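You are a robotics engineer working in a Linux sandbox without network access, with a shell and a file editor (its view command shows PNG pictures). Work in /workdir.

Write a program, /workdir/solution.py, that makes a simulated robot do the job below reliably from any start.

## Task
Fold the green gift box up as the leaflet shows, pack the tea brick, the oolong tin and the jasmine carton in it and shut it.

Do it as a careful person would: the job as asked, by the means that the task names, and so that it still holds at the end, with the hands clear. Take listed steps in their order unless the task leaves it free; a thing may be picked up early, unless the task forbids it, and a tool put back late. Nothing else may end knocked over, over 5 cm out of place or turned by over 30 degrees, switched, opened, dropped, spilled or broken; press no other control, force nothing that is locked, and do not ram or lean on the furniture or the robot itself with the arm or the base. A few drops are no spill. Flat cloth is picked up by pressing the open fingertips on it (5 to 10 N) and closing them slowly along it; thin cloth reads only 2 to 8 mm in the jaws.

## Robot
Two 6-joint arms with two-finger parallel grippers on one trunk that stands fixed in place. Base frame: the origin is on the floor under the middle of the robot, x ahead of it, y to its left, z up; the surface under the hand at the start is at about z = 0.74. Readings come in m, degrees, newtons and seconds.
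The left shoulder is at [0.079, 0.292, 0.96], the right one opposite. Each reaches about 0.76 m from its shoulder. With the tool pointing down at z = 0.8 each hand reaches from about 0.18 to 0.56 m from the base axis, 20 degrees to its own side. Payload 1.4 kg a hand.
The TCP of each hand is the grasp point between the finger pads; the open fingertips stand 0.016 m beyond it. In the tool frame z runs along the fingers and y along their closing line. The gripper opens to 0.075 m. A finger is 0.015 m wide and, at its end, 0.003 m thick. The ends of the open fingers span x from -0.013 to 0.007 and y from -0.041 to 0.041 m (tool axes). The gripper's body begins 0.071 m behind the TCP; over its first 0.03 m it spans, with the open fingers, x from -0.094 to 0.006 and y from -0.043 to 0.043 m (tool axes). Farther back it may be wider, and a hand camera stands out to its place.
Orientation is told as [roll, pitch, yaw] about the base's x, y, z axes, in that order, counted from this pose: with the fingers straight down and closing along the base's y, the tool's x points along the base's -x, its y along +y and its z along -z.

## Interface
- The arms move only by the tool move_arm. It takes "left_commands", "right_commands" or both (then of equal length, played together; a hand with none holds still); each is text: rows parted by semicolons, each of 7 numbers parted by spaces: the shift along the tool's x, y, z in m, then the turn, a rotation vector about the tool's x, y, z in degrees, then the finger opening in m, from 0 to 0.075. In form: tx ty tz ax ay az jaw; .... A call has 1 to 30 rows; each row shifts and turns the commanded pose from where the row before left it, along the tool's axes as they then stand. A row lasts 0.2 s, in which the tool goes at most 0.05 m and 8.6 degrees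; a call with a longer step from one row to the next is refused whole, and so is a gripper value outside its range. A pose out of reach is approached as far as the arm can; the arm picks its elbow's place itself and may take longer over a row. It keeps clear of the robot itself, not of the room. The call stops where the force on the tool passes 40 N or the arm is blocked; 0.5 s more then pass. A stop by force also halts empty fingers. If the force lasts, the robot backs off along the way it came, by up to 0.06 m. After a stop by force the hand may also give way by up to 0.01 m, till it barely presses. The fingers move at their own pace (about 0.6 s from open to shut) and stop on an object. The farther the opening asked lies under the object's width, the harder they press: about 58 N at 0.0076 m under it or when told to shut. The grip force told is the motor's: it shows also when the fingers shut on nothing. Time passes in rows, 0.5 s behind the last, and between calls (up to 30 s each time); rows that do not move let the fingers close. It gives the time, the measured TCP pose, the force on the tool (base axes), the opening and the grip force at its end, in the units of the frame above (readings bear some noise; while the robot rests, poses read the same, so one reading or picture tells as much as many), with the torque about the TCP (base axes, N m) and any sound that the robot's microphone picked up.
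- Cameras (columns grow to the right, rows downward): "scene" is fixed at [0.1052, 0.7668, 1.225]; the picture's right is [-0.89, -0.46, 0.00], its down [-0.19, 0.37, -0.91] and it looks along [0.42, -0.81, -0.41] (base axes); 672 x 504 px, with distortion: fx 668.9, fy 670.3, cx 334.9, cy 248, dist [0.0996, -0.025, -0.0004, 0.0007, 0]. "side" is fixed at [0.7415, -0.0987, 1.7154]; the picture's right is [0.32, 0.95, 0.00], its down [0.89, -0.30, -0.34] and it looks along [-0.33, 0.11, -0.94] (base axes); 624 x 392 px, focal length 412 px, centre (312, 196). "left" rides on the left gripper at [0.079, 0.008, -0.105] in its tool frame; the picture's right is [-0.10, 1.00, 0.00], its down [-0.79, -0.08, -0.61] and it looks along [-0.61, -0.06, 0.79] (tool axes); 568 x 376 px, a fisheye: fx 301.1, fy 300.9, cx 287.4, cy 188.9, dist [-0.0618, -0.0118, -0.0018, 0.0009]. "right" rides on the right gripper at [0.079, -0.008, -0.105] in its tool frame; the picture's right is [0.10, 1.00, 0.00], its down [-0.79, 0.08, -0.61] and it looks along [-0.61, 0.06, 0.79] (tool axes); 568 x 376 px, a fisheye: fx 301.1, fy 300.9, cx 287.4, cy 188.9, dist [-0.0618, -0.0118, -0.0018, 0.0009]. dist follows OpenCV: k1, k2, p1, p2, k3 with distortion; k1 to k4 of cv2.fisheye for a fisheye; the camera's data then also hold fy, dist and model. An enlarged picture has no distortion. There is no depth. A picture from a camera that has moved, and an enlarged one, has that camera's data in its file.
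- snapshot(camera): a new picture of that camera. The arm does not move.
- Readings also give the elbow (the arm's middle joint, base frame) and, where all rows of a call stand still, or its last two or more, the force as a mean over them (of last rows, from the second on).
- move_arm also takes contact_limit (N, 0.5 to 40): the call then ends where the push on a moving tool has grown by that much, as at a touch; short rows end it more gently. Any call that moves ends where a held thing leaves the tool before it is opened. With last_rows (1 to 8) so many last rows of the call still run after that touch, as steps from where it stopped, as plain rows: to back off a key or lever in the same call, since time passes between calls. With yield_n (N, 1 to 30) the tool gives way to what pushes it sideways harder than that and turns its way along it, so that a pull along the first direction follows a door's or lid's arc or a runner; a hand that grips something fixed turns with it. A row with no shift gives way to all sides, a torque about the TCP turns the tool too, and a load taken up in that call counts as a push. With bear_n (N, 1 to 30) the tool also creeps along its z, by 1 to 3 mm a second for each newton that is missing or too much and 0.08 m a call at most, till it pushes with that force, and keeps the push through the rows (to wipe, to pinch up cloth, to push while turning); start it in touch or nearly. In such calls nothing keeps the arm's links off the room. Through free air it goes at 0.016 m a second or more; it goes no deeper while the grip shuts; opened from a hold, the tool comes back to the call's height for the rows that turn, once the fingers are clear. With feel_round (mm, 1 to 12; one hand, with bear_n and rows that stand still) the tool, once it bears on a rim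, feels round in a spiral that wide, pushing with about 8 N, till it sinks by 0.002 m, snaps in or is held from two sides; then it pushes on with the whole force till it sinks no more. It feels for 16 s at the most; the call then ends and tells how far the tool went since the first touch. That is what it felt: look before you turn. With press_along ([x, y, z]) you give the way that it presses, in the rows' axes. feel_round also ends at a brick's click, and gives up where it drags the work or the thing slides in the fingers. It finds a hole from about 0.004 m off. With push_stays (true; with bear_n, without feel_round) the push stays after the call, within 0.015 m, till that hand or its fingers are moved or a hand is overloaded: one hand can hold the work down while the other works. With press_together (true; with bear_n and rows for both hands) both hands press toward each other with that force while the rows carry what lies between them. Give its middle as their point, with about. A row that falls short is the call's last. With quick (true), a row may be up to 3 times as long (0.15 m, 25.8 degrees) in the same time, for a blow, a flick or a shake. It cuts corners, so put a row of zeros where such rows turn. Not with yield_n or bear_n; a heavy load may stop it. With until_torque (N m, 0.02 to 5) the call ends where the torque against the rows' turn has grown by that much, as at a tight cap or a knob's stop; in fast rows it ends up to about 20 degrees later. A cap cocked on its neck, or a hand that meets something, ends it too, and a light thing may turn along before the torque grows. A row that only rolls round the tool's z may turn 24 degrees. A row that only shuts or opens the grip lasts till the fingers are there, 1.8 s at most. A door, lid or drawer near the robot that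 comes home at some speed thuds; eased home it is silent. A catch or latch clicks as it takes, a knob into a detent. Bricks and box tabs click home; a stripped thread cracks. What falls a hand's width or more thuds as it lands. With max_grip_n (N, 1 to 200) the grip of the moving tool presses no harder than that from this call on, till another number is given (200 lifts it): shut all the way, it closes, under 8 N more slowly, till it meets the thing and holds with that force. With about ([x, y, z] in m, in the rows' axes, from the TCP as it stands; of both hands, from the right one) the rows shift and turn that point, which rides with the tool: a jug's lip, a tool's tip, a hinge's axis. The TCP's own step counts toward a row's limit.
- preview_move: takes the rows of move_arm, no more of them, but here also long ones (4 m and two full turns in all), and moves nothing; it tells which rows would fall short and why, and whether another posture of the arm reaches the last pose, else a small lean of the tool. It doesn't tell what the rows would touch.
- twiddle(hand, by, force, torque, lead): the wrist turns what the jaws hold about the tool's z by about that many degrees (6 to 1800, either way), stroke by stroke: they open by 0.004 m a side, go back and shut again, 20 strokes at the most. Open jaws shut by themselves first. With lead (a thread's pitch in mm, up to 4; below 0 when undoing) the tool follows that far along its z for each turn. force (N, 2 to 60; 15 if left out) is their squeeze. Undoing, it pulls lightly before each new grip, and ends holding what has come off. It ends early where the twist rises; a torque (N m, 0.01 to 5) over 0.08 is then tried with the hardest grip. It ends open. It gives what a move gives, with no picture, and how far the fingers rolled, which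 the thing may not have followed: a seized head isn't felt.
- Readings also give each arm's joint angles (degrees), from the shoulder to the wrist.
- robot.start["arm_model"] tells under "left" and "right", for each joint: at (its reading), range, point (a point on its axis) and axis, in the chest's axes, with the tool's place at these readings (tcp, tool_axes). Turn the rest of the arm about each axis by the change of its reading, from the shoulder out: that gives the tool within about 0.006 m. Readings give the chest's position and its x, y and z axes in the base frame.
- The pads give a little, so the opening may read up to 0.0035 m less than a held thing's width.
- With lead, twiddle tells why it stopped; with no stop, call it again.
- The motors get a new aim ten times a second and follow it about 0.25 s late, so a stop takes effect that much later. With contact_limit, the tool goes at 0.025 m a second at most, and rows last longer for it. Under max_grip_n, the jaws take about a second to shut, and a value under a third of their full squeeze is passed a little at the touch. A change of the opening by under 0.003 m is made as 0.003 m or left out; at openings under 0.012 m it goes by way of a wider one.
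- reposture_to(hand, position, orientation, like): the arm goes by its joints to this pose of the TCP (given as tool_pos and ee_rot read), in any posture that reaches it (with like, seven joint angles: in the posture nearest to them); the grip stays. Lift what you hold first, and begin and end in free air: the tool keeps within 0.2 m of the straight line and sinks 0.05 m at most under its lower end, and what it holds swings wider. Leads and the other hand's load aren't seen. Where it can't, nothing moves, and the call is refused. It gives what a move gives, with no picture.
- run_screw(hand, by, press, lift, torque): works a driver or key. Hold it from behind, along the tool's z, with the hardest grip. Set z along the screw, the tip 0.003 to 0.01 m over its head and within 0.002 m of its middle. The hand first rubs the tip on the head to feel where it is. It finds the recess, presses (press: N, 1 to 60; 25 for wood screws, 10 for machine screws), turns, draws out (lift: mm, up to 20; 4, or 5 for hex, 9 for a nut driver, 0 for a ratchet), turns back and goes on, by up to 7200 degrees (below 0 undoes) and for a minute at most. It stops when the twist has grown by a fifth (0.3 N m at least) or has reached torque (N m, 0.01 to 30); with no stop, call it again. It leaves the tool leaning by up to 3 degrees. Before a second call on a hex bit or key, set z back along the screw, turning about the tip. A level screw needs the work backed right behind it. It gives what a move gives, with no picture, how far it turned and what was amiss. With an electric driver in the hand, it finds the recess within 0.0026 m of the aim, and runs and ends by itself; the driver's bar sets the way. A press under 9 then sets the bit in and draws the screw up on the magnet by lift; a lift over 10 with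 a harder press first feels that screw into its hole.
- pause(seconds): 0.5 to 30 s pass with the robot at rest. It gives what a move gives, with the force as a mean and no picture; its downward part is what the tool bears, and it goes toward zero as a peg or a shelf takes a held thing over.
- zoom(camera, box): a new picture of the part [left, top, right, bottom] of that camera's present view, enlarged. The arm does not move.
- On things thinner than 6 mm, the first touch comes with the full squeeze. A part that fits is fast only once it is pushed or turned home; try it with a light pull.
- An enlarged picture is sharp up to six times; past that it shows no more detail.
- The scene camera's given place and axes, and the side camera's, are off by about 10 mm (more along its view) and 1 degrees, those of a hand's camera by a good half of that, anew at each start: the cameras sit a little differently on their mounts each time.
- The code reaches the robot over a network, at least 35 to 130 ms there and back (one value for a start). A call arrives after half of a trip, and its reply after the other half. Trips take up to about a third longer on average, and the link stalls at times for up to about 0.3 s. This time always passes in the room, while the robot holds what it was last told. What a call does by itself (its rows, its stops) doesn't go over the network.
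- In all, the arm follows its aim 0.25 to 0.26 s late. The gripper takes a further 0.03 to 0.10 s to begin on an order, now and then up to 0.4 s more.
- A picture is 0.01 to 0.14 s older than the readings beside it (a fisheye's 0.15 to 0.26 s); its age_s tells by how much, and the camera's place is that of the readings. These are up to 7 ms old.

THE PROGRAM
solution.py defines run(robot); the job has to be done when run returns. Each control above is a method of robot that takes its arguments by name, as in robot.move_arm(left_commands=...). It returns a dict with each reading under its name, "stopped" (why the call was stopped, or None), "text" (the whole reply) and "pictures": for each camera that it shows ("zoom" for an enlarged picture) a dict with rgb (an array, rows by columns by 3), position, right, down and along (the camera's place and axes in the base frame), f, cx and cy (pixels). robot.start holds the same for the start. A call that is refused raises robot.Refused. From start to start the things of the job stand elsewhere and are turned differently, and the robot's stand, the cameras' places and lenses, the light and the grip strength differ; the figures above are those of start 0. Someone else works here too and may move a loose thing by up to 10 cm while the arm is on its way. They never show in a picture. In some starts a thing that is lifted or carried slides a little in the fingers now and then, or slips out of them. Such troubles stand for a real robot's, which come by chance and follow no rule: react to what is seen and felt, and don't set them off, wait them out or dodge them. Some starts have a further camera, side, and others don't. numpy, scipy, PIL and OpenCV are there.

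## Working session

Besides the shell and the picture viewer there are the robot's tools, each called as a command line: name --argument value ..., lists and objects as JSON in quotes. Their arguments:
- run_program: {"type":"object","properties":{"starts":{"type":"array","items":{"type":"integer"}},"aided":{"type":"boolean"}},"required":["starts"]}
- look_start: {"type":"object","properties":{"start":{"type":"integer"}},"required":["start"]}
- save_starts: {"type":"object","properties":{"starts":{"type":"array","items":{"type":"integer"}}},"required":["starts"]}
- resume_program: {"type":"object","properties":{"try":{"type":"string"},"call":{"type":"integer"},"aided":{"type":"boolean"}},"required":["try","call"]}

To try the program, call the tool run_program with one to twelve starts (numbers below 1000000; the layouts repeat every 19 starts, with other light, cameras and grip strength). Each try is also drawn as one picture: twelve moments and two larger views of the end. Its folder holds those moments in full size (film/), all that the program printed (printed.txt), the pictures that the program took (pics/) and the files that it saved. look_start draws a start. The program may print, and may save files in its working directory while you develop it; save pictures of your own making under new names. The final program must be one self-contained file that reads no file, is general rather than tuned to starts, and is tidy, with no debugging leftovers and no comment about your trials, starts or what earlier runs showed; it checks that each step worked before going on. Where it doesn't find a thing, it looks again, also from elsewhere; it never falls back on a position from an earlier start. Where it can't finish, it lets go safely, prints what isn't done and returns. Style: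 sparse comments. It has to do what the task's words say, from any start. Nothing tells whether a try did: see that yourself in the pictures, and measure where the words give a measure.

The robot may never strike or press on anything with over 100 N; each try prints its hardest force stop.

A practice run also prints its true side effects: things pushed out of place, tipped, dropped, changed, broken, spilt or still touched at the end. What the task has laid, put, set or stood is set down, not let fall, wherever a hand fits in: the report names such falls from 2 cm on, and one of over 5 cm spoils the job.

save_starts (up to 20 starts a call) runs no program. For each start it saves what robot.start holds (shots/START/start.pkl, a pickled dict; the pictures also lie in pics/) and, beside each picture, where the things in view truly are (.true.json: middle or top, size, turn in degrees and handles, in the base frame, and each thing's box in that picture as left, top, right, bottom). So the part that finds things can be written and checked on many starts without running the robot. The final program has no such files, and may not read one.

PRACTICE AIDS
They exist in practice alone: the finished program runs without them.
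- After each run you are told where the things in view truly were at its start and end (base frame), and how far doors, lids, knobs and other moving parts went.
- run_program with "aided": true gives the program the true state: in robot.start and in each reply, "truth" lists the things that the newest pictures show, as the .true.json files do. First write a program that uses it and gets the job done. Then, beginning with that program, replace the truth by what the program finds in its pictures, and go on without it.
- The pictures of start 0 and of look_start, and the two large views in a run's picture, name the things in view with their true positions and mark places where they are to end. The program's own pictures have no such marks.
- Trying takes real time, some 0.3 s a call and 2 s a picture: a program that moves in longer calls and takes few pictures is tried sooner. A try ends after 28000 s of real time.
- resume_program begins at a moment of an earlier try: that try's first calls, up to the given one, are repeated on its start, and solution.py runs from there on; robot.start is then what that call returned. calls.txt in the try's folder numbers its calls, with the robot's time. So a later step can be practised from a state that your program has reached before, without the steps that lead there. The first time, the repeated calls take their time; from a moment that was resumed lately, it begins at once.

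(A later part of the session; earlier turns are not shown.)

```bash
cd /workdir/dev; cat s80_pack.py s85_lid.py s90_task.py
```

```text
class Packer(Folder):
    def grip(self, item, pitch, lift=0., jaw=None, press=0.):
        """The fingers on the long sides of an item, the wrist drawn back along it by pitch."""
        R = item[:3, :3] @ attitude((0, np.tan(np.radians(pitch)), -1), -Y)
        return Way(R, apply(item, (0, -0.008, 0.008 + lift)), -press * Z, jaw)

    def ease(self, hand, *ways):
        """How easily the hand gets there: the least of its joints' slack and its room, as a share of enough."""
        arm, least = self.arms[hand], 1
        for way in ways:
            q = arm.solve(way.pose, arm.chain.rest)
            if q is None:
                return -1
            middles, radii = arm.spheres(q)
            room = (cKDTree(FURNITURE).query(middles)[0] - radii).min()
            least = min(np.abs(q[:, None] - arm.chain.limits).min() / 0.15, room / 0.03, least)
        return least

    def best_grip(self, hand, item, pitches=(15, 30, 0, -20, 44), skews=(0, 15, -15, 30, -30)):
        """(ease, how the jaws are turned on the item, pitch). Skewed jaws square the item as they shut."""
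        best = (-2,)
        for skew in skews:
            for turn in (skew, skew + 180) if item[0, 1] > 0 else (skew + 180, skew):
                for pitch in pitches:
                    M = item @ pose(rot(Z, turn))
                    best = max(best, (self.ease(hand, self.grip(M, pitch), self.grip(M, pitch, 0.06)), turn, pitch), key=lambda o: o[0])
                    if best[0] > 0.7:
                        return best
        return best

    def take(self, hand, name, turn, pitch):
        """Grips the item where it is seen from just above it; returns the pose gripped, or None if it is not held."""
        arm = self.arms[hand]
        self.travel({hand: self.grip(self.items[name] @ pose(rot(Z, turn)), pitch, 0.07, OPEN)})
        if not self.spot_item(hand, name):
            return None
        item = self.items[name] @ pose(rot(Z, turn))
        self.go({hand: [self.grip(item, pitch, 0.04, 0.072), self.grip(item, pitch)]}, step=0.02)
        self.settle(hand)
        self.jaws(hand, 0, max_grip_n=35)
        self.carrying = 0.033 < arm.width < (0.056 if turn % 180 else 0.044)
        if not self.carrying:
            self.release(hand, item, pitch, OPEN)
        return item if self.carrying else None

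    def release(self, hand, place, pitch, opening):
        self.carrying = False
        self.go({hand: self.grip(place, pitch, jaw=opening)}, hold=3, max_grip_n=200)
        self.go({hand: self.grip(place, pitch, 0.09)}, step=0.02)

    def carry(self, hand, name, turn, pitch, deliver):
        """Takes an item and delivers it; after a hitch, an item that is still held goes back where it was."""
        item, arm = self.take(hand, name, turn, pitch), self.arms[hand]
        if item is None:
            return
        try:
            deliver(item)
        except Hitch:
            self.carrying = arm.width > 0.03
            if not self.carrying:
                raise
            here = pose(item[:3, :3], (*arm.place()[:2], TABLE))
            self.go({hand: Way(arm.pose[:3, :3], here[:3, 3] + 0.09 * Z)}, step=0.015)
            self.bring(hand, pitch, here, item, 0.08)

    def bring(self, hand, pitch, start, spot, lift):
        self.go({hand: [self.grip(M, pitch, lift) for M in between(start, spot)]})
        self.go({hand: self.grip(spot, pitch, press=2)}, step=0.012)
        self.release(hand, spot, pitch, 0.066)

    def shift(self, hand, name, turn, pitch, spot):
        """Carries an item low over the table to the spot."""
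        self.carry(hand, name, turn, pitch, lambda item: self.bring(hand, pitch, item, spot, 0.035))

    def pack(self, hand, name, lowered, slid):
        """Lowers an item into the box at x = lowered and slides it along the floor."""
        arm, inside = self.arms[hand], lambda x, y=-0.003: self.box @ pose(p=(x, y, 0.003))

        def deliver(item):
            beside, over = inside(-0.19 * arm.side, -0.014), inside(lowered, -0.014)
            low = [self.grip(M, 30, lift) for M, lift in zip(between(item, beside), (0.02, 0.03, 0.04, 0.06, 0.078))]
            self.go({hand: low + [self.grip(M, 30, 0.075) for M in between(beside, over)[1:]]})
            self.go({hand: self.grip(inside(lowered), 30, 0.068)}, step=0.012)
            self.settle(hand)
            self.go({hand: self.grip(inside(lowered), 30, 0.003)}, step=0.012)
            if arm.place()[2] > self.box[2, 3] + 0.024:
                raise Hitch('the item does not go down into the box')
            self.go({hand: [self.grip(inside(slid), 30, 0.002), self.grip(inside(slid), 30, press=2)]}, step=0.008)
            self.release(hand, inside(slid), 30, 0.046)

        self.carry(hand, name, self.best_grip(hand, self.items[name], [30], [0])[1], 30, deliver)


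def between(start, end, count=5):
    turn = wrap(yaw_of(end) - yaw_of(start))
    return [pose(rot(Z, yaw_of(start) + u * turn), (start + u * (end - start))[:3, 3]) for u in np.linspace(0, 1, count)]


class Closer(Packer):
    def tuck_grip(self, side, lid, tuck, radius, jaw=0., press=0.):
        """The hand on this side astride the tuck, pressing along the lid."""
        fold, outward = Crease(self.box, 'tuck', {**self.angles, 'lid': lid}), self.box[:3, 0] * side
        R = attitude(-outward * 0.5 - fold.ray(tuck), outward)
        return Way(R, fold.point(tuck, radius) + outward * (0.015 + tuck * 1.5e-4), -press * fold.out, jaw)

    def fold_wing(self, side, end):
        """One hand holds the lid upright from above; a fingertip of the other swings the wing round past its place."""
        hand, other = (RIGHT, LEFT)[::side]
        lid, upright, rest = self.angles['lid'], 87 - self.angles['back'], self.angles['wing', side]
        crease = Crease(self.box, ('wing', side), {**self.angles, 'lid': upright})
        holder = lambda lid, radius=-0.01, jaw=0., press=0.: self.tuck_grip(-side, lid, 0, radius, jaw, press)

        def way(angle, gap=0., aside=0.):
            along = rot(Z, side * np.interp(angle, (0, 70, 160), (6, 0, -22))) @ (-side, 0, -np.interp(angle, (0, 90), (0.5, 0.36)))
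            R = self.aim(along, rot(along, side * np.interp(angle, (0, 160), (10, -15))) @ -Z)
            p = crease.point(angle, 0.038, 0.014, np.interp(angle, (0, 70, 130, 160), (0.008, 0.002, 0.003, 0.005)) + gap)
            return Way(R, p + self.box[:3, 0] * side * aside, jaw=0)

        self.travel({other: holder(lid, 0.062, 0.05)})
        self.go({other: holder(lid, jaw=0.05)})
        self.settle(other)
        self.jaws(other, 0)
        self.go({other: [holder(upright), holder(upright, press=12)]}, step=0.008)
        self.travel({hand: way(rest, 0.015, 0.05)})
        self.go({hand: way(rest, 0.015)})
        self.go({hand: [way(a) for a in np.linspace(rest, 120, 7)]}, step=0.012)
        reached = self.sweep(hand, crease, 120, end, way)
        self.call('pause', seconds=7)
        self.go({hand: [way(a) for a in np.linspace(reached, 80, 5)] + [way(80, aside=0.07)]}, step=0.015)
        self.go({other: [holder(upright)] + [holder(upright, jaw=0.04)] * 3 + [holder(upright, 0.062, 0.04)]}, step=0.02)
        self.park(other)

    def follow(self, hand, ways):
        """Goes from waypoint to waypoint, pushing harder by what the hand lags; tells how many it has passed."""
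        arm, plane, force = self.arms[hand], self.box[:3, 1:3], np.zeros(3)
        for count, way in enumerate(ways):
            way.force = force
            self.go({hand: way}, step=0.012)
            levers, lag = arm.levers(way.at) @ plane, (apply(way.pose, way.at) - arm.place(way.at)) @ plane
            if np.linalg.norm(lag) > 0.02:
                return count
            force = force + 0.6 * plane @ np.linalg.solve(levers.T @ (levers / STIFFNESS[:, None]), lag)
            force *= min(1, 9 / np.linalg.norm(force))
        return len(ways)

    def pin_wall(self):
        """The left hand pins the box by its front left corner; returns the ways that let go."""
        def way(lift, press=0., x=-0.091):
            return Way(self.aim((0.5, 0, -1), (1, -0.4, 0)), self.at(x, -0.043, 0.062 + lift), -press * Z, 0)

        self.travel({LEFT: way(0.05)})
        self.go({LEFT: way(0.005)})
        self.settle(LEFT)
        self.go({LEFT: [way(0, 3), way(0, 18)]}, step=0.008)
        return {LEFT: [way(0), way(0.015, x=-0.1), way(0.06, x=-0.2)]}

    def bend_tuck(self, end):
        """The right hand takes the tuck by its faces and bends it forward while the lid leans back."""
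        lid, tuck = self.angles['lid'], self.angles['tuck']
        way = lambda lid, tuck, radius=0.026, jaw=0.: self.tuck_grip(1, lid, tuck, radius, jaw)
        self.travel({RIGHT: way(lid, tuck, 0.075, 0.045)})
        self.go({RIGHT: way(lid, tuck, jaw=0.045)})
        self.settle(RIGHT)
        self.jaws(RIGHT, 0)
        self.go({RIGHT: [way(*a) for a in np.linspace((lid, tuck), (-8, 70), 6)]}, step=0.012, turn=5)
        self.follow(RIGHT, [way(*a) for a in np.linspace((-20, 92), (72 - end, end), 4)])
        self.call('pause', seconds=6)
        self.go({RIGHT: [way(*a) for a in np.linspace((72 - end, end), (-12, 70), 5)]}, step=0.015)
        self.go({RIGHT: [way(-12, 70, radius, 0.035) for radius in (0.026, 0.026, 0.08)]}, step=0.02)

    def lead_tuck(self):
        """The right hand, astride the fold, leads the tuck down behind the front wall."""
        def astride(lid, tuck, gap=0., slack=0.):
            fold = Crease(self.box, 'tuck', {**self.angles, 'lid': lid})
            tool = -lid * 0.47
            R = attitude(-0.7 * self.box[:3, 0] - fold.ray(tool), self.box[:3, 0])
            p = fold.point(tuck, 0.035 - lid * 6e-5, 0, 0.002)
            jaw = ((p - fold.origin) @ fold.up + 0.002) / np.cos(np.radians(tool)) + slack
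            return Way(R, p + 0.02 * self.box[:3, 0] - gap * R[:, 2], jaw=jaw, at=finger(R, fold.up, jaw) + 0.006 * X)

        def on_top(lid, tool, jaw, press):
            fold = Crease(self.box, 'tuck', {**self.angles, 'lid': lid})
            R = attitude(-0.7 * self.box[:3, 0] - fold.ray(tool), self.box[:3, 0])
            p = fold.point(180, 0.031) - 0.002 * fold.up + 0.02 * self.box[:3, 0]
            return Way(R, p, press * fold.up, jaw, finger(R, -fold.up, jaw) + 0.006 * X)

        lid, tuck = self.angles['lid'], self.angles['tuck']
        self.travel({RIGHT: astride(lid, tuck, 0.045, 0.02)})
        self.go({RIGHT: astride(lid, tuck, 0.005, 0.012)})
        self.settle(RIGHT)
        path = list(np.linspace((lid, tuck, 0, 0.012), (max(lid, 10), 114, 0, 0), 5)[1:])
        path += [(a, 114) for a in (20, 30, 40, 48, 53, 53, 60, 66, 70) if a > lid]
        passed = self.follow(RIGHT, [astride(*a) for a in path])
        if passed < len(path):
            self.go({RIGHT: [astride(*a) for a in path[:passed][::-1]] + [astride(lid, tuck, 0.045, 0.02)]}, step=0.015)
            return
        self.go({RIGHT: [on_top(71, -40, 0.034, 3), on_top(73, -60, 0.034, 3)] + [on_top(74, -62, jaw, 3) for jaw in (0.043, 0.052, 0.06)]},
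                step=0.008, turn=5)
        self.go({RIGHT: [on_top(82, -70, 0.06, 4), on_top(90, -80, 0.06, 6), on_top(90, -80, 0.06, 14)]}, step=0.008)
        self.call('pause', seconds=10)
        self.go({RIGHT: [on_top(90, -80, 0.06, 0), on_top(50, -80, 0.06, 0)]}, step=0.012)

    def press_lid(self):
        def way(lid, gap=0., force=0.):
            return Way(self.aim((-0.5, 0.15, -1), X), self.crease('lid').point(lid, 0.085, 0, 0.002 + gap), -force * Z, 0)

        self.travel({RIGHT: way(65, 0.04)})
        self.go({RIGHT: [way(70), way(80, force=4), way(90, force=6), way(90, force=14)]}, step=0.008)
        self.call('pause', seconds=10)
        self.go({RIGHT: [way(90), way(90, 0.06)]}, step=0.012)


GRIPS = 16, 12, 22
ITEMS = {'tea brick': (-0.03, -0.03), 'oolong tin': (0.03, -0.003), 'jasmine carton': (0.046, 0.044)}


class Task(Closer):
    def __init__(self, robot):
        super().__init__(robot)
        self.items, self.middle = {}, 0.38

    def repeat(self, tries, what, done, attempt, check):
        """Attempts a step until the check, which is given what the attempt expects, shows it done."""
        for count in range(tries):
            if done():
                return
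            try:
                expected = attempt(count)
            except Hitch:
                expected = None
                self.withdraw()
            check(expected)
        if not done():
            raise GiveUp(what)

    def hand_for(self, name):
        return LEFT if self.items[name][1, 3] > 0 else RIGHT

    def survey(self):
        self.locate_blank('scene')
        self.calibrate(3)
        self.middle = np.clip(apply(self.box, box_points({}))[:, 0].max() - 0.225, 0.355, 0.405)
        self.find_items()

    def room(self, spot, name):
        return min(np.linalg.norm((M - spot)[:2, 3]) for other, M in self.items.items() if other != name)

    def handy(self, name):
        return self.best_grip(self.hand_for(name), self.items[name], [30], [0])[0] > 0.7

    def stow(self, name):
        """Sets the item down beside the work, out of the hands' way and ready to be picked up."""
        hand, x = self.hand_for(name), self.items[name][0, 3]
        side, (_, turn, pitch) = self.arms[hand].side, self.best_grip(hand, self.items[name])
        row = 0.41 if side > 0 else -0.455
        spots = [flat_pose(far, row + side * y, -90) for far in np.arange(0.37, 0.52, 0.02) for y in (0, 0.03, 0.06, -0.12)]
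        spots.sort(key=lambda M: abs(M[1, 3] - row) + 0.2 * abs(M[0, 3] - x) - 10 * min(self.room(M, name), 0.1))
        spot = next((M for M in spots if self.ease(hand, self.grip(M, pitch), self.grip(M, pitch, 0.09)) > 0.35), spots[0])
        self.shift(hand, name, turn, pitch, spot)

    def clear_table(self):
        for name in sorted(ITEMS, key=lambda name: -abs(self.items[name][1, 3])):
            self.repeat(5, f'the {name} could not be set aside',
                        lambda: not -0.43 < self.items[name][1, 3] < 0.39 and self.handy(name),
                        lambda _: self.stow(name), lambda _: self.find_items())

    def lies_at(self, goal, metres, degrees):
        return np.linalg.norm((self.box - goal)[:2, 3]) < metres and abs(wrap(yaw_of(self.box) - yaw_of(goal))) < degrees

    def place_blank(self):
        """Slides the blank sideways on, so that each hand faces one of the long walls."""
        goal = flat_pose(self.middle, 0, 180)
        self.repeat(9, 'the blank could not be slid into place', lambda: self.lies_at(goal, 0.02, 7),
                    lambda _: self.slide_blank(goal), lambda _: self.locate_blank())
        self.calibrate(7)
        self.look()

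    def raise_long_walls(self):
        a = self.angles

        def back(count):
            if a['back'] < 42 and self.tuck_height() < (0.0095 if count < 6 else 0.007):
                self.pinch(RIGHT, 'tuck', 0.0508, 25 if count else 18, GRIPS[count % 3])
                return {'tuck': a['tuck'] + 6}
            self.fold_back_wall(162)
            return {'back': 57 if a['back'] < 42 else 85}

        def front(count):
            if a['front'] < 20:
                self.pinch(LEFT, 'front', 0.0575, 30 if count else 18, GRIPS[count % 3], 15 if count else 0, 0.02)
                return {'front': a['front'] + 8}
            self.fold_front_wall(155 if a['front'] < 45 else 162)
            return {'front': 88}

        self.repeat(14, 'the back wall is not up', lambda: a['back'] > 72, back, self.look)
        self.repeat(14, 'the front wall is not up', lambda: a['front'] > 72, front, self.look)

    def square_box(self):
        goal = flat_pose(0.365, 0, -90, self.box[2, 3])
        self.repeat(4, 'the box could not be turned to the robot', lambda: self.lies_at(goal, 0.016, 6),
                    lambda _: self.turn_box(goal), self.look)

    def fold_ears(self, side):
        out = lambda: [name for name in (('back ear', side), ('front ear', side)) if self.angles[name] < 72]

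        def fold(count):
            self.square_box()
            let_go, ears = self.hold_base(-side), out()
            for ear in ears:
                self.fold_ear(ear, 155 + 3 * count)
            self.go(let_go)
            return dict.fromkeys(ears, 87)

        self.repeat(4, 'an ear is not folded in', lambda: not out(), fold, self.look)

    def roll_wall(self, side):
        a = self.angles

        def roll(_):
            self.square_box()
            if a['top', side] + a['inner', side] > 165 and a['outer', side] > 82:
                self.press_wall(side)
            else:
                self.roll(side)
            return {('outer', side): 90, ('top', side): 82, ('inner', side): 97, 'front': 90, 'back': 90}

        self.repeat(5, 'a side wall is not locked', lambda: a['top', side] > 79.5 and a['outer', side] > 85, roll, self.look)

    def packed(self, name):
        return (np.abs(apply(inv(self.box), self.items[name][:3, 3])[:2]) < (0.075, 0.04)).all()

    def pack_item(self, name):
        def put(_):
            self.square_box()
            self.pack(self.hand_for(name), name, *ITEMS[name]) if self.handy(name) else self.stow(name)

        def check(_):
            self.look()
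            self.find_items()

        self.repeat(6, f'the {name} is not in the box', lambda: self.packed(name), put, check)

    def fold_in_wing(self, side):
        def fold(count):
            self.square_box()
            self.fold_wing(side, 158 + 4 * count)
            return {('wing', side): 91}

        self.repeat(4, 'a wing of the lid is not folded', lambda: self.angles['wing', side] > 84, fold, self.look)

    def shut_lid(self):
        a = self.angles

        def shut(count):
            if a['lid'] < 8:
                self.square_box()
            if a['lid'] > 58 and a['tuck'] > 85:
                self.press_lid()
                return {'lid': 90, 'tuck': 90}
            let_go, bent = self.pin_wall(), a['tuck'] > 56
            self.lead_tuck() if bent else self.bend_tuck(120 + 4 * count)
            self.go(let_go)
            return {'lid': 90, 'tuck': 90} if bent else {'lid': -13, 'tuck': 65}

        self.repeat(7, 'the lid is not shut', lambda: a['lid'] > 87, shut, self.look)

    def steps(self):
        return ([self.survey, self.clear_table, self.place_blank, self.raise_long_walls, self.square_box]
                + [lambda side=side, step=step: step(side) for step in (self.fold_ears, self.roll_wall) for side in (1, -1)]
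                + [lambda name=name: self.pack_item(name) for name in ITEMS]
                + [lambda side=side: self.fold_in_wing(side) for side in (1, -1)] + [self.shut_lid])
```

run_program --starts '[0,3,5,8,13,4]' --aided true

```text
start 0: the program ran to its end; ended at 935 s after 586 calls; force stops 0; side effects: none; picture: runs/076_start0/film.png
truly, at the start (base frame, m): green gift box middle [0.4, 0.003, 0.741], turned -146.0 degrees; tea brick middle [0.49, 0.307, 0.75], turned 99.0 degrees; green gift box inside top [0.403, 0.0, 0.743], turned -146.0 degrees; oolong tin middle [0.44, 0.221, 0.751], turned -76.0 degrees; jasmine carton middle [0.355, -0.276, 0.751], turned 75.0 degrees; green gift box right outer wall middle [0.299, -0.065, 0.741], turned to -0.0 degrees (shut 90.0, open 0.0); green gift box right back ear middle [0.352, -0.128, 0.741], turned to 0.0 degrees (shut 90.0, open 0.0); green gift box right wall top middle [0.272, -0.083, 0.741], turned to -0.0 degrees (shut 90.0, open 0.0); green gift box right inner wall middle [0.246, -0.101, 0.741], turned to -0.0 degrees (shut 90.0, open 0.0); green gift box front wall middle [0.354, 0.072, 0.741], turned to 0.0 degrees (shut 90.0, open 0.0); green gift box left front ear middle [0.449, 0.135, 0.741], turned to -0.0 degrees (shut 90.0, open 0.0); green gift box right front ear middle [0.26, 0.007, 0.741], turned to -0.0 degrees (shut 90.0, open 0.0); green gift box back wall middle [0.447, -0.065, 0.741], turned to -0.0 degrees (shut 90.0, open 0.0); green gift box right lid wing middle [0.408, -0.191, 0.741], turned to 0.0 degrees (shut 90.0, open 0.0); green gift box left outer wall middle [0.502, 0.072, 0.741], turned to -0.0 degrees (shut 90.0, open 0.0);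 green gift box lid middle [0.493, -0.133, 0.741], turned to -0.0 degrees (shut 90.0, open 0.0)
truly, at the end (base frame, m): green gift box middle [0.366, 0.004, 0.741], turned -86.0 degrees; tea brick middle [0.357, 0.054, 0.753], turned 86.0 degrees; green gift box inside top [0.37, 0.004, 0.743], turned -86.0 degrees; oolong tin middle [0.364, 0.012, 0.754], turned -95.0 degrees; jasmine carton middle [0.368, -0.041, 0.754], turned 93.0 degrees; green gift box right wall top middle [0.373, -0.086, 0.8], turned to 81.9 degrees (shut 90.0, open 0.0); green gift box left wall top middle [0.359, 0.094, 0.8], turned to 81.5 degrees (shut 90.0, open 0.0); green gift box right front ear middle [0.343, -0.088, 0.769], turned to 89.5 degrees (shut 90.0, open 0.0); green gift box right outer wall middle [0.374, -0.089, 0.771], turned to 89.6 degrees (shut 90.0, open 0.0); green gift box right lid wing middle [0.373, -0.076, 0.776], turned to 94.5 degrees (shut 90.0, open 0.0); green gift box left outer wall middle [0.359, 0.097, 0.771], turned to 89.6 degrees (shut 90.0, open 0.0); green gift box right inner wall middle [0.373, -0.082, 0.772], turned to 97.4 degrees (shut 90.0, open 0.0); green gift box left lid wing middle [0.361, 0.084, 0.776], turned to 93.1 degrees (shut 90.0, open 0.0); green gift box left inner wall middle [0.359, 0.09, 0.772], turned to 97.7 degrees (shut 90.0, open 0.0); green gift box left front ear middle [0.329, 0.091, 0.769], turned to 89.5 degrees (shut 90.0, open 0.0); green gift box left back ear middle [0.389, 0.096, 0.769], turned to 89.5 degrees (shut 90.0, open 0.0)
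truly, parts that move: green gift box right outer wall turns from 90 (shut) to 0 (open) degrees: -0 at the start, -0 to 90.5 on the way, 89.6 at the end; green gift box right back ear turns from 90 (shut) to 0 (open) degrees: 0 at the start, -29.4 to 151.3 on the way, 89.5 at the end; green gift box right wall top turns from 90 (shut) to 0 (open) degrees: -0 at the start, -0.1 to 94.8 on the way, 81.9 at the end; green gift box right inner wall turns from 90 (shut) to 0 (open) degrees: -0 at the start, -0.1 to 100.2 on the way, 97.4 at the end; green gift box front wall turns from 90 (shut) to 0 (open) degrees: 0 at the start, 0 to 149.2 on the way, 89.4 at the end; green gift box left front ear turns from 90 (shut) to 0 (open) degrees: -0 at the start, -30.5 to 151.1 on the way, 89.5 at the end; green gift box right front ear turns from 90 (shut) to 0 (open) degrees: -0 at the start, -30.5 to 147.4 on the way, 89.5 at the end; green gift box back wall turns from 90 (shut) to 0 (open) degrees: -0 at the start, -0.1 to 147.3 on the way, 91 at the end
fix -3.6 -2.8 -0.2
#111 392 0 -177 ; #111 placed 388 -3 740 -177.0 fix -3.6 -2.8 -0.2 misfit 1.3 6
#126 tuck=6; #141 tuck=13; #157 back=56; #184 back=87 Lbe=-14 Rbe=-14; #199 front=7; #214 front=12 back=75; #229 392 2 -178 front=22; #255 front=89 back=70 Lfe=-14 Rfe=-14; #267 372 2 -90 ; #291 front=78 back=74 Rfe=87 Rbe=90; #315 Lfe=90 Lbe=89; #343 click, click; #353 371 2 -91 front=90 back=88 Rout=90 Rtop=81 Rinn=98; #380 click, click; #389 Lout=90 Ltop=81 Linn=98; #406 ; MOVED oolong tin 27.0 -45.0
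#415 ; #434 ; #455 401 90 -90 ; #458 the right forearm leant on something, up to 6 N; #469 367 8 -89 ; #486 366 3 -87 ; #510 364 3 -88 tuck=9 Rwin=95; #532 Lwin=93; #555 365 3 -86 lid=-12 tuck=66; #586 back=91 lid=92 tuck=88; DONE 586
tea brick 0.357 0.054 0.753 86.0 tilt 0 in box -51 -5 13
oolong tin 0.364 0.012 0.754 -95.0 tilt 0 in box -8 -1 14
jasmine carton 0.368 -0.041 0.754 93.0 tilt 0 in box 45 -1 14

start 3: the program ran to its end; ended at 235 s after 164 calls; force stops 0; side effects: none; picture: runs/076_start3/film.png
truly, at the start (base frame, m): green gift box middle [0.275, -0.103, 0.741], turned -87.0 degrees; tea brick middle [0.497, 0.197, 0.75], turned -110.0 degrees; green gift box inside top [0.279, -0.103, 0.743], turned -87.0 degrees; oolong tin middle [0.391, 0.18, 0.751], turned -169.0 degrees; jasmine carton middle [0.386, -0.366, 0.751], turned -69.0 degrees; green gift box left wall top middle [0.268, 0.052, 0.741], turned to 0.0 degrees (shut 90.0, open 0.0); green gift box left inner wall middle [0.267, 0.083, 0.741], turned to 0.0 degrees (shut 90.0, open 0.0); green gift box right back ear middle [0.362, -0.213, 0.741], turned to 0.0 degrees (shut 90.0, open 0.0); green gift box left outer wall middle [0.269, 0.019, 0.741], turned to -0.0 degrees (shut 90.0, open 0.0); green gift box right outer wall middle [0.281, -0.225, 0.741], turned to -0.0 degrees (shut 90.0, open 0.0); green gift box right wall top middle [0.282, -0.258, 0.741], turned to 0.0 degrees (shut 90.0, open 0.0); green gift box left back ear middle [0.351, 0.014, 0.741], turned to 0.0 degrees (shut 90.0, open 0.0); green gift box left front ear middle [0.188, 0.007, 0.741], turned to -0.0 degrees (shut 90.0, open 0.0); green gift box right inner wall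 middle [0.283, -0.289, 0.741], turned to 0.0 degrees (shut 90.0, open 0.0); green gift box right lid wing middle [0.445, -0.199, 0.741], turned to 0.0 degrees (shut 90.0, open 0.0); green gift box back wall middle [0.358, -0.099, 0.741], turned to -0.0 degrees (shut 90.0, open 0.0)
truly, at the end (base frame, m): green gift box middle [0.275, -0.102, 0.742], turned -87.0 degrees; tea brick middle [0.484, 0.405, 0.75], turned -90.0 degrees; green gift box inside top [0.279, -0.102, 0.743], turned -87.0 degrees; oolong tin middle [0.366, 0.403, 0.751], turned -90.0 degrees; jasmine carton middle [0.386, -0.447, 0.751], turned -90.0 degrees; green gift box right back ear middle [0.362, -0.212, 0.742], turned to 0.0 degrees (shut 90.0, open 0.0); green gift box right outer wall middle [0.28, -0.225, 0.742], turned to 0.0 degrees (shut 90.0, open 0.0); green gift box right wall top middle [0.282, -0.257, 0.742], turned to -0.0 degrees (shut 90.0, open 0.0); green gift box left inner wall middle [0.266, 0.084, 0.742], turned to 0.1 degrees (shut 90.0, open 0.0); green gift box back wall middle [0.358, -0.099, 0.742], turned to 0.0 degrees (shut 90.0, open 0.0); green gift box right inner wall middle [0.283, -0.289, 0.742], turned to -0.0 degrees (shut 90.0, open 0.0); green gift box right lid wing middle [0.444, -0.198, 0.742], turned to 0.0 degrees (shut 90.0, open 0.0); green gift box left wall top middle [0.267, 0.052, 0.742], turned to -0.1 degrees (shut 90.0, open 0.0); green gift box right front ear middle [0.198, -0.22, 0.742], turned to 0.0 degrees (shut 90.0, open 0.0); green gift box lid middle [0.439, -0.095, 0.742], turned to -0.0 degrees (shut 90.0, open 0.0); green gift box left back ear middle [0.351, 0.015, 0.742], turned to -0.0 degrees (shut 90.0, open 0.0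)
truly, parts that move: green gift box left wall top turns from 90 (shut) to 0 (open) degrees: 0 at the start, -0.1 to 0 on the way, -0.1 at the end; green gift box left inner wall turns from 90 (shut) to 0 (open) degrees: 0 at the start, 0 to 0.1 on the way, 0.1 at the end; green gift box right back ear turns from 90 (shut) to 0 (open) degrees: 0 at the start, 0 to 0 on the way, 0 at the end; green gift box left outer wall turns from 90 (shut) to 0 (open) degrees: -0 at the start, -0.1 to -0 on the way, 0 at the end; green gift box right outer wall turns from 90 (shut) to 0 (open) degrees: -0 at the start, -0 to -0 on the way, 0 at the end; green gift box right wall top turns from 90 (shut) to 0 (open) degrees: 0 at the start, 0 to 0 on the way, -0 at the end; green gift box left back ear turns from 90 (shut) to 0 (open) degrees: 0 at the start, 0 to 0 on the way, -0 at the end; green gift box left front ear turns from 90 (shut) to 0 (open) degrees: -0 at the start, -0 to -0 on the way, 0 at the end
nd out of reach, approached as far as the arm can: row 1 (row 1: the arm would meet the other arm; short by 0.007 m and 7.0; #13 left hand out of reach, approached as far as the arm can: row 1 (row 1: the arm would meet the other arm; short by 0.005 m and 7.0; #14 left hand out of reach, approached as far as the arm can: row 1 (row 1: the arm would meet the other arm; short by 0.005 m and 8.0; #15 left hand out of reach, approached as far as the arm can: row 1 (row 1: the arm would meet the other arm; short by 0.007 m and 7.0; #18 left hand out of reach, approached as far as the arm can: row 8 (row 8: the arm would meet the robot's body; short by 0.01 m and 7; #67 left hand out of reach, approached as far as the arm can: row 2 (row 2: the arm would meet the robot's body; short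 by 0.009 m and ; HITCH #67 a move was stopped [('slide_blank', 728)]
#78 left hand out of reach, approached as far as the arm can: row 2 (row 2: the arm would meet the robot's body; short by 0.007 m and ; HITCH #78 a move was stopped [('slide_blank', 728)]
#89 left hand out of reach, approached as far as the arm can: row 3 (row 3: the arm would meet the robot's body; short by 0.009 m and ; HITCH #89 a move was stopped [('slide_blank', 728)]
#100 left hand out of reach, approached as far as the arm can: row 3 (row 3: the arm would meet the robot's body; short by 0.005 m and ; HITCH #100 a move was stopped [('slide_blank', 728)]
#111 left hand out of reach, approached as far as the arm can: row 3 (row 3: the arm would meet the robot's body; short by 0.01 m and 1; HITCH #111 a move was stopped [('slide_blank', 728)]
#122 left hand out of reach, approached as far as the arm can: row 3 (row 3: the arm would meet the robot's body; short by 0.008 m and ; HITCH #122 a move was stopped [('slide_blank', 728)]
#133 left hand out of reach, approached as far as the arm can: row 3 (row 3: the arm would meet the robot's body; short by 0.007 m and ; HITCH #133 a move was stopped [('slide_blank', 728)]
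#144 left hand out of reach, approached as far as the arm can: row 2 (row 2: the arm would meet the robot's body; short by 0.003 m and ; HITCH #144 a move was stopped [('slide_blank', 728)]
#155 left hand out of reach, approached as far as the arm can: row 3 (row 3: the arm would meet the robot's body; short by 0.009 m and ; HITCH #155 a move was stopped [('slide_blank', 728)]
GIVEUP the blank could not be slid into place [('main', 1499), ('place_blank', 1459), ('place_blank', 1292), ('repeat', 1253)]

start 5: the program ran to its end; ended at 147 s after 105 calls; force stops 0; side effects: none; picture: runs/076_start5/film.png
truly, at the start (base frame, m): green gift box middle [0.446, 0.052, 0.741], turned -73.0 degrees; tea brick middle [0.381, 0.357, 0.75], turned 10.0 degrees; green gift box inside top [0.45, 0.053, 0.743], turned -73.0 degrees; oolong tin middle [0.604, 0.382, 0.751], turned 175.0 degrees; jasmine carton middle [0.427, -0.235, 0.751], turned 30.0 degrees; green gift box right front ear middle [0.401, -0.08, 0.741], turned to -0.0 degrees (shut 90.0, open 0.0); green gift box front wall middle [0.367, 0.028, 0.741], turned to 0.0 degrees (shut 90.0, open 0.0); green gift box left inner wall middle [0.392, 0.231, 0.741], turned to 0.0 degrees (shut 90.0, open 0.0); green gift box left wall top middle [0.401, 0.2, 0.741], turned to 0.0 degrees (shut 90.0, open 0.0); green gift box left front ear middle [0.335, 0.137, 0.741], turned to -0.0 degrees (shut 90.0, open 0.0); green gift box right outer wall middle [0.482, -0.065, 0.741], turned to -0.0 degrees (shut 90.0, open 0.0); green gift box left outer wall middle [0.41, 0.169, 0.741], turned to -0.0 degrees (shut 90.0, open 0.0); green gift box right wall top middle [0.491, -0.096, 0.741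], turned to 0.0 degrees (shut 90.0, open 0.0); green gift box right inner wall middle [0.501, -0.126, 0.741], turned to 0.0 degrees (shut 90.0, open 0.0); green gift box left back ear middle [0.491, 0.185, 0.741], turned to 0.0 degrees (shut 90.0, open 0.0); green gift box right back ear middle [0.557, -0.033, 0.741], turned to 0.0 degrees (shut 90.0, open 0.0)
truly, at the end (base frame, m): green gift box middle [0.446, 0.052, 0.741], turned -73.0 degrees; tea brick middle [0.377, 0.395, 0.75], turned 89.0 degrees; green gift box inside top [0.45, 0.053, 0.743], turned -73.0 degrees; oolong tin middle [0.54, 0.418, 0.751], turned 84.0 degrees; jasmine carton middle [0.321, -0.29, 0.76], turned -157.0 degrees; green gift box left front ear middle [0.335, 0.137, 0.741], turned to -0.0 degrees (shut 90.0, open 0.0); green gift box left wall top middle [0.401, 0.2, 0.741], turned to 0.0 degrees (shut 90.0, open 0.0); green gift box left inner wall middle [0.392, 0.231, 0.741], turned to 0.0 degrees (shut 90.0, open 0.0); green gift box left outer wall middle [0.41, 0.169, 0.741], turned to -0.0 degrees (shut 90.0, open 0.0); green gift box right front ear middle [0.401, -0.08, 0.741], turned to -0.0 degrees (shut 90.0, open 0.0); green gift box left back ear middle [0.491, 0.185, 0.741], turned to 0.0 degrees (shut 90.0, open 0.0); green gift box front wall middle [0.367, 0.028, 0.741], turned to 0.0 degrees (shut 90.0, open 0.0); green gift box right inner wall middle [0.501, -0.126, 0.741], turned to 0.0 degrees (shut 90.0, open 0.0); green gift box right wall top middle [0.491, -0.096, 0.741], turned to 0.0 degrees (shut 90.0, open 0.0); green gift box right outer wall middle [0.482, -0.065, 0.741], turned to -0.0 degrees (shut 90.0, open 0.0); green gift box back wall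 middle [0.526, 0.076, 0.741], turned to -0.0 degrees (shut 90.0, open 0.0)
truly, parts that move: green gift box right front ear turns from 90 (shut) to 0 (open) degrees: -0 at the start, -0 to -0 on the way, -0 at the end; green gift box front wall turns from 90 (shut) to 0 (open) degrees: 0 at the start, 0 to 0 on the way, 0 at the end; green gift box left inner wall turns from 90 (shut) to 0 (open) degrees: 0 at the start, 0 to 0 on the way, 0 at the end; green gift box left wall top turns from 90 (shut) to 0 (open) degrees: 0 at the start, 0 to 0 on the way, 0 at the end; green gift box left front ear turns from 90 (shut) to 0 (open) degrees: -0 at the start, -0 to -0 on the way, -0 at the end; green gift box right outer wall turns from 90 (shut) to 0 (open) degrees: -0 at the start, -0 to -0 on the way, -0 at the end; green gift box left outer wall turns from 90 (shut) to 0 (open) degrees: -0 at the start, -0 to -0 on the way, -0 at the end; green gift box right wall top turns from 90 (shut) to 0 (open) degrees: 0 at the start, 0 to 0 on the way, 0 at the end
GIVEUP the jasmine carton could not be set aside [('main', 1499), ('clear_table', 1282), ('repeat', 1253)]

start 8: the program ran to its end; ended at 1269 s after 790 calls; force stops 2, the hardest at 40 N; side effects: none; picture: runs/076_start8/film.png
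truly, at the start (base frame, m): green gift box middle [0.427, 0.009, 0.741], turned -89.0 degrees; tea brick middle [0.618, 0.309, 0.75], turned -127.0 degrees; green gift box inside top [0.431, 0.009, 0.743], turned -89.0 degrees; oolong tin middle [0.34, 0.336, 0.751], turned 2.0 degrees; jasmine carton middle [0.609, -0.303, 0.751], turned -91.0 degrees; green gift box left inner wall middle [0.424, 0.196, 0.741], turned to 0.0 degrees (shut 90.0, open 0.0); green gift box left front ear middle [0.343, 0.121, 0.741], turned to -0.0 degrees (shut 90.0, open 0.0); green gift box left wall top middle [0.424, 0.164, 0.741], turned to 0.0 degrees (shut 90.0, open 0.0); green gift box left outer wall middle [0.425, 0.132, 0.741], turned to -0.0 degrees (shut 90.0, open 0.0); green gift box right front ear middle [0.347, -0.106, 0.741], turned to -0.0 degrees (shut 90.0, open 0.0); green gift box right outer wall middle [0.429, -0.113, 0.741], turned to -0.0 degrees (shut 90.0, open 0.0); green gift box right wall top middle [0.43, -0.146, 0.741], turned to 0.0 degrees (shut 90.0, open 0.0); green gift box front wall middle [0.344, 0.008, 0.741], turned to 0.0 degrees (shut 90.0, open 0.0); green gift box right inner wall middle [0.43, -0.177, 0.741], turned to 0.0 degrees (shut 90.0, open 0.0); green gift box left back ear middle [0.507, 0.124, 0.741], turned to 0.0 degrees (shut 90.0, open 0.0); green gift box right back ear middle [0.511, -0.103, 0.741], turned to 0.0 degrees (shut 90.0, open 0.0)
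truly, at the end (base frame, m): green gift box middle [0.359, -0.008, 0.741], turned -89.0 degrees; tea brick middle [0.373, 0.048, 0.753], turned -96.0 degrees; green gift box inside top [0.363, -0.008, 0.743], turned -89.0 degrees; oolong tin middle [0.375, -0.003, 0.754], turned 90.0 degrees; jasmine carton middle [0.376, -0.054, 0.754], turned -88.0 degrees; green gift box right wall top middle [0.36, -0.098, 0.8], turned to 81.6 degrees (shut 90.0, open 0.0); green gift box left wall top middle [0.358, 0.083, 0.8], turned to 81.0 degrees (shut 90.0, open 0.0); green gift box right front ear middle [0.329, -0.098, 0.769], turned to 89.5 degrees (shut 90.0, open 0.0); green gift box right outer wall middle [0.36, -0.101, 0.771], turned to 89.6 degrees (shut 90.0, open 0.0); green gift box right lid wing middle [0.361, -0.089, 0.776], turned to 91.8 degrees (shut 90.0, open 0.0); green gift box right inner wall middle [0.36, -0.094, 0.772], turned to 97.6 degrees (shut 90.0, open 0.0); green gift box left front ear middle [0.327, 0.082, 0.769], turned to 89.5 degrees (shut 90.0, open 0.0); green gift box left outer wall middle [0.358, 0.086, 0.771], turned to 89.6 degrees (shut 90.0, open 0.0); green gift box left lid wing middle [0.359, 0.074, 0.776], turned to 91.4 degrees (shut 90.0, open 0.0); green gift box left inner wall middle [0.358, 0.079, 0.772], turned to 98.2 degrees (shut 90.0, open 0.0); green gift box left back ear middle [0.388, 0.083, 0.769], turned to 89.5 degrees (shut 90.0, open 0.0)
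truly, parts that move: green gift box left inner wall turns from 90 (shut) to 0 (open) degrees: 0 at the start, -0.1 to 104 on the way, 98.2 at the end; green gift box left front ear turns from 90 (shut) to 0 (open) degrees: -0 at the start, -25.2 to 149 on the way, 89.5 at the end; green gift box left wall top turns from 90 (shut) to 0 (open) degrees: 0 at the start, 0 to 99.5 on the way, 81 at the end; green gift box left outer wall turns from 90 (shut) to 0 (open) degrees: -0 at the start, -0 to 90.4 on the way, 89.6 at the end; green gift box right front ear turns from 90 (shut) to 0 (open) degrees: -0 at the start, -25.2 to 148.1 on the way, 89.5 at the end; green gift box right outer wall turns from 90 (shut) to 0 (open) degrees: -0 at the start, -0 to 90.4 on the way, 89.6 at the end; green gift box right wall top turns from 90 (shut) to 0 (open) degrees: 0 at the start, -0.1 to 99.3 on the way, 81.6 at the end; green gift box front wall turns from 90 (shut) to 0 (open) degrees: 0 at the start, 0 to 147.2 on the way, 89.3 at the end
#60 right hand out of reach, approached as far as the arm can: row 19 (row 19: the arm would meet the robot's body; short by 0.009 m a; HITCH #60 a move was stopped [('slide_blank', 732)]
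HITCH #99 a move was stopped [('slide_blank', 732)]
HITCH #112 a move was stopped [('slide_blank', 732)]
fix 10.5 4.6 -0.5
#174 395 -5 -175 ; #174 placed 406 -0 740 -175.0 fix 10.5 4.6 -0.5 misfit 0.8 7
#189 tuck=4; #204 tuck=9; #219 tuck=16; #235 back=56; #262 back=91 tuck=14 Lbe=-26 Rbe=-26; #277 398 -16 -176 back=88; #292 front=4 back=75 Lbe=-22 Rbe=-22; #307 front=13; #322 399 -28 -177 front=20; #346 399 -27 -174 front=88 Lfe=-11 Rfe=-11; #358 355 -1 -90 ; #382 front=76 Rfe=88 Rbe=88; #406 Lfe=88 Lbe=88; #442 click, click; #451 356 2 -89 front=90 back=88 Rout=90 Rtop=81 Rinn=98; #478 click, click; #487 Lout=90 Ltop=80 Linn=99; MOVED tea brick 10.5 4.6
#504 ; #523 ; #542 356 0 -88 ; #566 tuck=9 Rwin=92; #588 353 -1 -87 Lwin=93; #610 416 -8 -87 back=91 tuck=43; #622 363 -5 -89 ; #644 412 -10 -89 tuck=49; #656 359 -5 -89 ; #678 396 -8 -89 back=89 tuck=53; #690 358 -4 -89 ; #712 395 -6 -89 ; #724 360 -5 -89 ; #747 370 -12 -90 tuck=64; #759 ; #790 359 -8 -89 lid=91 tuck=88; DONE 790
tea brick 0.373 0.048 0.753 -96.0 tilt 0 in box -56 15 13
oolong tin 0.375 -0.003 0.754 90.0 tilt 0 in box -5 16 14
jasmine carton 0.376 -0.054 0.754 -88.0 tilt 0 in box 46 16 14

start 13: the program ran to its end; ended at 1164 s after 672 calls; force stops 0; side effects: none; picture: runs/076_start13/film.png
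truly, at the start (base frame, m): green gift box middle [0.313, 0.107, 0.741], turned -73.0 degrees; tea brick middle [0.397, 0.357, 0.75], turned 27.0 degrees; green gift box inside top [0.317, 0.108, 0.743], turned -73.0 degrees; oolong tin middle [0.367, 0.449, 0.751], turned 110.0 degrees; jasmine carton middle [0.342, -0.178, 0.751], turned -150.0 degrees; green gift box right front ear middle [0.267, -0.025, 0.741], turned to -0.0 degrees (shut 90.0, open 0.0); green gift box right outer wall middle [0.348, -0.011, 0.741], turned to -0.0 degrees (shut 90.0, open 0.0); green gift box right wall top middle [0.357, -0.042, 0.741], turned to 0.0 degrees (shut 90.0, open 0.0); green gift box front wall middle [0.234, 0.083, 0.741], turned to 0.0 degrees (shut 90.0, open 0.0); green gift box right inner wall middle [0.366, -0.072, 0.741], turned to 0.0 degrees (shut 90.0, open 0.0); green gift box left back ear middle [0.359, 0.239, 0.741], turned to 0.0 degrees (shut 90.0, open 0.0); green gift box left inner wall middle [0.26, 0.286, 0.741], turned to 0.0 degrees (shut 90.0, open 0.0); green gift box left wall top middle [0.269, 0.255, 0.741], turned to 0.0 degrees (shut 90.0, open 0.0); green gift box right back ear middle [0.424, 0.021, 0.741], turned to 0.0 degrees (shut 90.0, open 0.0); green gift box left outer wall middle [0.278, 0.224, 0.741], turned to -0.0 degrees (shut 90.0, open 0.0); green gift box left lid wing middle [0.442, 0.253, 0.741], turned to 0.0 degrees (shut 90.0, open 0.0)
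truly, at the end (base frame, m): green gift box middle [0.373, 0.014, 0.741], turned -86.0 degrees; tea brick middle [0.379, 0.065, 0.753], turned 86.0 degrees; oolong tin middle [0.385, 0.021, 0.754], turned 88.0 degrees; jasmine carton middle [0.36, -0.031, 0.754], turned -86.0 degrees; green gift box left wall top middle [0.367, 0.104, 0.8], turned to 81.4 degrees (shut 90.0, open 0.0); green gift box right wall top middle [0.378, -0.076, 0.8], turned to 80.8 degrees (shut 90.0, open 0.0); green gift box left lid wing middle [0.367, 0.096, 0.787], turned to 88.7 degrees (shut 90.0, open 0.0); green gift box right lid wing middle [0.377, -0.066, 0.788], turned to 95.2 degrees (shut 90.0, open 0.0); green gift box right front ear middle [0.348, -0.078, 0.769], turned to 89.5 degrees (shut 90.0, open 0.0); green gift box left front ear middle [0.337, 0.102, 0.769], turned to 89.5 degrees (shut 90.0, open 0.0); green gift box right outer wall middle [0.379, -0.079, 0.771], turned to 89.6 degrees (shut 90.0, open 0.0); green gift box left outer wall middle [0.367, 0.107, 0.771], turned to 89.6 degrees (shut 90.0, open 0.0); green gift box right inner wall middle [0.378, -0.072, 0.772], turned to 98.4 degrees (shut 90.0, open 0.0); green gift box left inner wall middle [0.368, 0.1, 0.772], turned to 97.8 degrees (shut 90.0, open 0.0); green gift box left back ear middle [0.398, 0.106, 0.77], turned to 89.5 degrees (shut 90.0, open 0.0); green gift box lid middle [0.376, 0.014, 0.808], turned to 81.3 degrees (shut 90.0, open 0.0)
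truly, parts that move: green gift box right front ear turns from 90 (shut) to 0 (open) degrees: -0 at the start, -28.2 to 148.6 on the way, 89.5 at the end; green gift box right outer wall turns from 90 (shut) to 0 (open) degrees: -0 at the start, -0 to 90.5 on the way, 89.6 at the end; green gift box right wall top turns from 90 (shut) to 0 (open) degrees: 0 at the start, 0 to 97.9 on the way, 80.8 at the end; green gift box front wall turns from 90 (shut) to 0 (open) degrees: 0 at the start, 0 to 148.6 on the way, 89.3 at the end; green gift box right inner wall turns from 90 (shut) to 0 (open) degrees: 0 at the start, 0 to 108.2 on the way, 98.4 at the end; green gift box left back ear turns from 90 (shut) to 0 (open) degrees: 0 at the start, -32.3 to 144.9 on the way, 89.5 at the end; green gift box left inner wall turns from 90 (shut) to 0 (open) degrees: 0 at the start, 0 to 109.3 on the way, 97.8 at the end; green gift box left wall top turns from 90 (shut) to 0 (open) degrees: 0 at the start, -0.1 to 99.5 on the way, 81.4 at the end
#17 right hand out of reach, approached as far as the arm can: row 9 (row 9: the arm would meet the other arm; short by 0.01 m and 8.0; #18 right hand out of reach, approached as far as the arm can: row 1 (row 1: the arm would meet the other arm; short by 0.01 m and 7.0; fix 2.5 -10.7 -0.9
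#130 356 10 -176 ; #130 placed 359 -1 739 -176.0 fix 2.5 -10.7 -0.9 misfit 1.5 3
#145 tuck=5; #160 tuck=11; #176 back=56; #203 back=88 Lbe=-16 Rbe=-16; #218 front=6; #233 front=15 back=74; #248 front=24; #275 front=88 Lfe=-13 Rfe=-13 Lbe=-12 Rbe=-12; #287 369 12 -88 ; #311 front=79 Rfe=70 Rbe=92; #329 Rfe=89; #353 front=76 Lfe=92 Lbe=86; #384 click, click; #394 369 17 -86 front=90 back=88 Rbe=90 Rout=90 Rtop=80 Rinn=99; #420 click, click; #429 375 19 -85 Lbe=90 Lout=90 Ltop=81 Linn=98; MOVED tea brick 2.5 -10.7
#446 ; #465 ; #484 375 16 -84 ; #498 371 13 -88 ; #516 356 9 -87 tuck=6 Rwin=32; #538 355 7 -85 Rwin=95; #560 357 5 -83 Lwin=88; #572 368 12 -88 ; #595 370 12 -87 lid=-13 tuck=66; #627 372 13 -86 lid=81 tuck=96; #636 ; #645 ; #654 ; #663 ; #672 ; GIVEUP the lid is not shut [('main', 1499), ('shut_lid', 1384), ('repeat', 1253)]

start 4: the program ran to its end; ended at 923 s after 565 calls; force stops 0; side effects: none; picture: runs/076_start4/film.png
truly, at the start (base frame, m): green gift box middle [0.373, 0.059, 0.741], turned -157.0 degrees; tea brick middle [0.244, 0.307, 0.75], turned 79.0 degrees; green gift box inside top [0.374, 0.055, 0.743], turned -157.0 degrees; oolong tin middle [0.358, 0.473, 0.751], turned 177.0 degrees; jasmine carton middle [0.255, -0.301, 0.751], turned 59.0 degrees; green gift box right back ear middle [0.301, -0.062, 0.741], turned to 0.0 degrees (shut 90.0, open 0.0); green gift box right outer wall middle [0.261, 0.01, 0.741], turned to -0.0 degrees (shut 90.0, open 0.0); green gift box right wall top middle [0.231, -0.003, 0.741], turned to 0.0 degrees (shut 90.0, open 0.0); green gift box right inner wall middle [0.202, -0.016, 0.741], turned to 0.0 degrees (shut 90.0, open 0.0); green gift box right lid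 wing middle [0.344, -0.134, 0.741], turned to 0.0 degrees (shut 90.0, open 0.0); green gift box right front ear middle [0.236, 0.088, 0.741], turned to -0.0 degrees (shut 90.0, open 0.0); green gift box back wall middle [0.406, -0.018, 0.741], turned to -0.0 degrees (shut 90.0, open 0.0); green gift box front wall middle [0.34, 0.135, 0.741], turned to 0.0 degrees (shut 90.0, open 0.0); green gift box left front ear middle [0.445, 0.179, 0.741], turned to -0.0 degrees (shut 90.0, open 0.0); green gift box lid middle [0.438, -0.092, 0.741], turned to -0.0 degrees (shut 90.0, open 0.0); green gift box tuck flap middle [0.469, -0.163, 0.741], turned to -0.0 degrees (shut 90.0, open 0.0)
truly, at the end (base frame, m): green gift box middle [0.37, -0.007, 0.741], turned -93.0 degrees; tea brick middle [0.362, 0.044, 0.753], turned 79.0 degrees; green gift box inside top [0.374, -0.007, 0.743], turned -93.0 degrees; oolong tin middle [0.378, -0.003, 0.754], turned 77.0 degrees; jasmine carton middle [0.374, -0.053, 0.754], turned 86.0 degrees; green gift box right wall top middle [0.366, -0.097, 0.8], turned to 88.9 degrees (shut 90.0, open 0.0); green gift box left wall top middle [0.375, 0.083, 0.8], turned to 80.9 degrees (shut 90.0, open 0.0); green gift box right outer wall middle [0.366, -0.1, 0.771], turned to 89.5 degrees (shut 90.0, open 0.0); green gift box right lid wing middle [0.367, -0.088, 0.776], turned to 92.8 degrees (shut 90.0, open 0.0); green gift box right front ear middle [0.335, -0.095, 0.769], turned to 89.5 degrees (shut 90.0, open 0.0); green gift box left front ear middle [0.344, 0.085, 0.769], turned to 89.5 degrees (shut 90.0, open 0.0); green gift box right inner wall middle [0.366, -0.093, 0.771], turned to 90.4 degrees (shut 90.0, open 0.0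); green gift box left outer wall middle [0.375, 0.086, 0.771], turned to 89.6 degrees (shut 90.0, open 0.0); green gift box left lid wing middle [0.375, 0.074, 0.776], turned to 93.2 degrees (shut 90.0, open 0.0); green gift box left inner wall middle [0.374, 0.079, 0.772], turned to 98.3 degrees (shut 90.0, open 0.0); green gift box right back ear middle [0.396, -0.098, 0.769], turned to 89.5 degrees (shut 90.0, open 0.0)
truly, parts that move: green gift box right back ear turns from 90 (shut) to 0 (open) degrees: 0 at the start, -33.5 to 147.9 on the way, 89.5 at the end; green gift box right outer wall turns from 90 (shut) to 0 (open) degrees: -0 at the start, -0 to 90.5 on the way, 89.5 at the end; green gift box right wall top turns from 90 (shut) to 0 (open) degrees: 0 at the start, 0 to 94.6 on the way, 88.9 at the end; green gift box right inner wall turns from 90 (shut) to 0 (open) degrees: 0 at the start, 0 to 111.2 on the way, 90.4 at the end; green gift box right lid wing turns from 90 (shut) to 0 (open) degrees: 0 at the start, 0 to 157 on the way, 92.8 at the end; green gift box right front ear turns from 90 (shut) to 0 (open) degrees: -0 at the start, -26.8 to 147.4 on the way, 89.5 at the end; green gift box back wall turns from 90 (shut) to 0 (open) degrees: -0 at the start, -0.1 to 148.2 on the way, 91.2 at the end; green gift box front wall turns from 90 (shut) to 0 (open) degrees: 0 at the start, 0 to 147.7 on the way, 89.2 at the end
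fix -8.0 2.9 -0.4
#101 359 4 -174 ; #101 placed 351 7 740 -174.0 fix -8.0 2.9 -0.4 misfit 0.8 10
#116 358 12 -175 tuck=6; #131 tuck=14; #147 back=56; #174 back=88 Lbe=-16 Rbe=-16; #189 front=6; #204 front=15 back=74; #219 front=24; #243 357 8 -177 front=88 Lfe=-12 Rfe=-12 Lbe=-12 Rbe=-12; #255 373 -2 -91 ; #279 front=76 Rfe=87 Rbe=88; #303 Lfe=89 Lbe=90; #351 373 -2 -93 front=90 back=85 Rout=90 Rtop=77 Rinn=102; #355 click, click; #361 back=88 Rtop=89 Rinn=90; #389 click, click; #398 373 -5 -94 Lout=90 Ltop=81 Linn=99; #415 ; #434 ; #453 371 -9 -93 ; #477 369 -8 -95 tuck=8 Rwin=93; #499 368 -7 -96 Lwin=93; #511 373 -5 -91 ; #534 370 -7 -93 lid=-14 tuck=66; #565 back=91 lid=91 tuck=88; DONE 565
tea brick 0.362 0.044 0.753 79.0 tilt 0 in box -51 -11 13
oolong tin 0.378 -0.003 0.754 77.0 tilt 0 in box -4 8 14
jasmine carton 0.374 -0.053 0.754 86.0 tilt 0 in box 46 6 14
```

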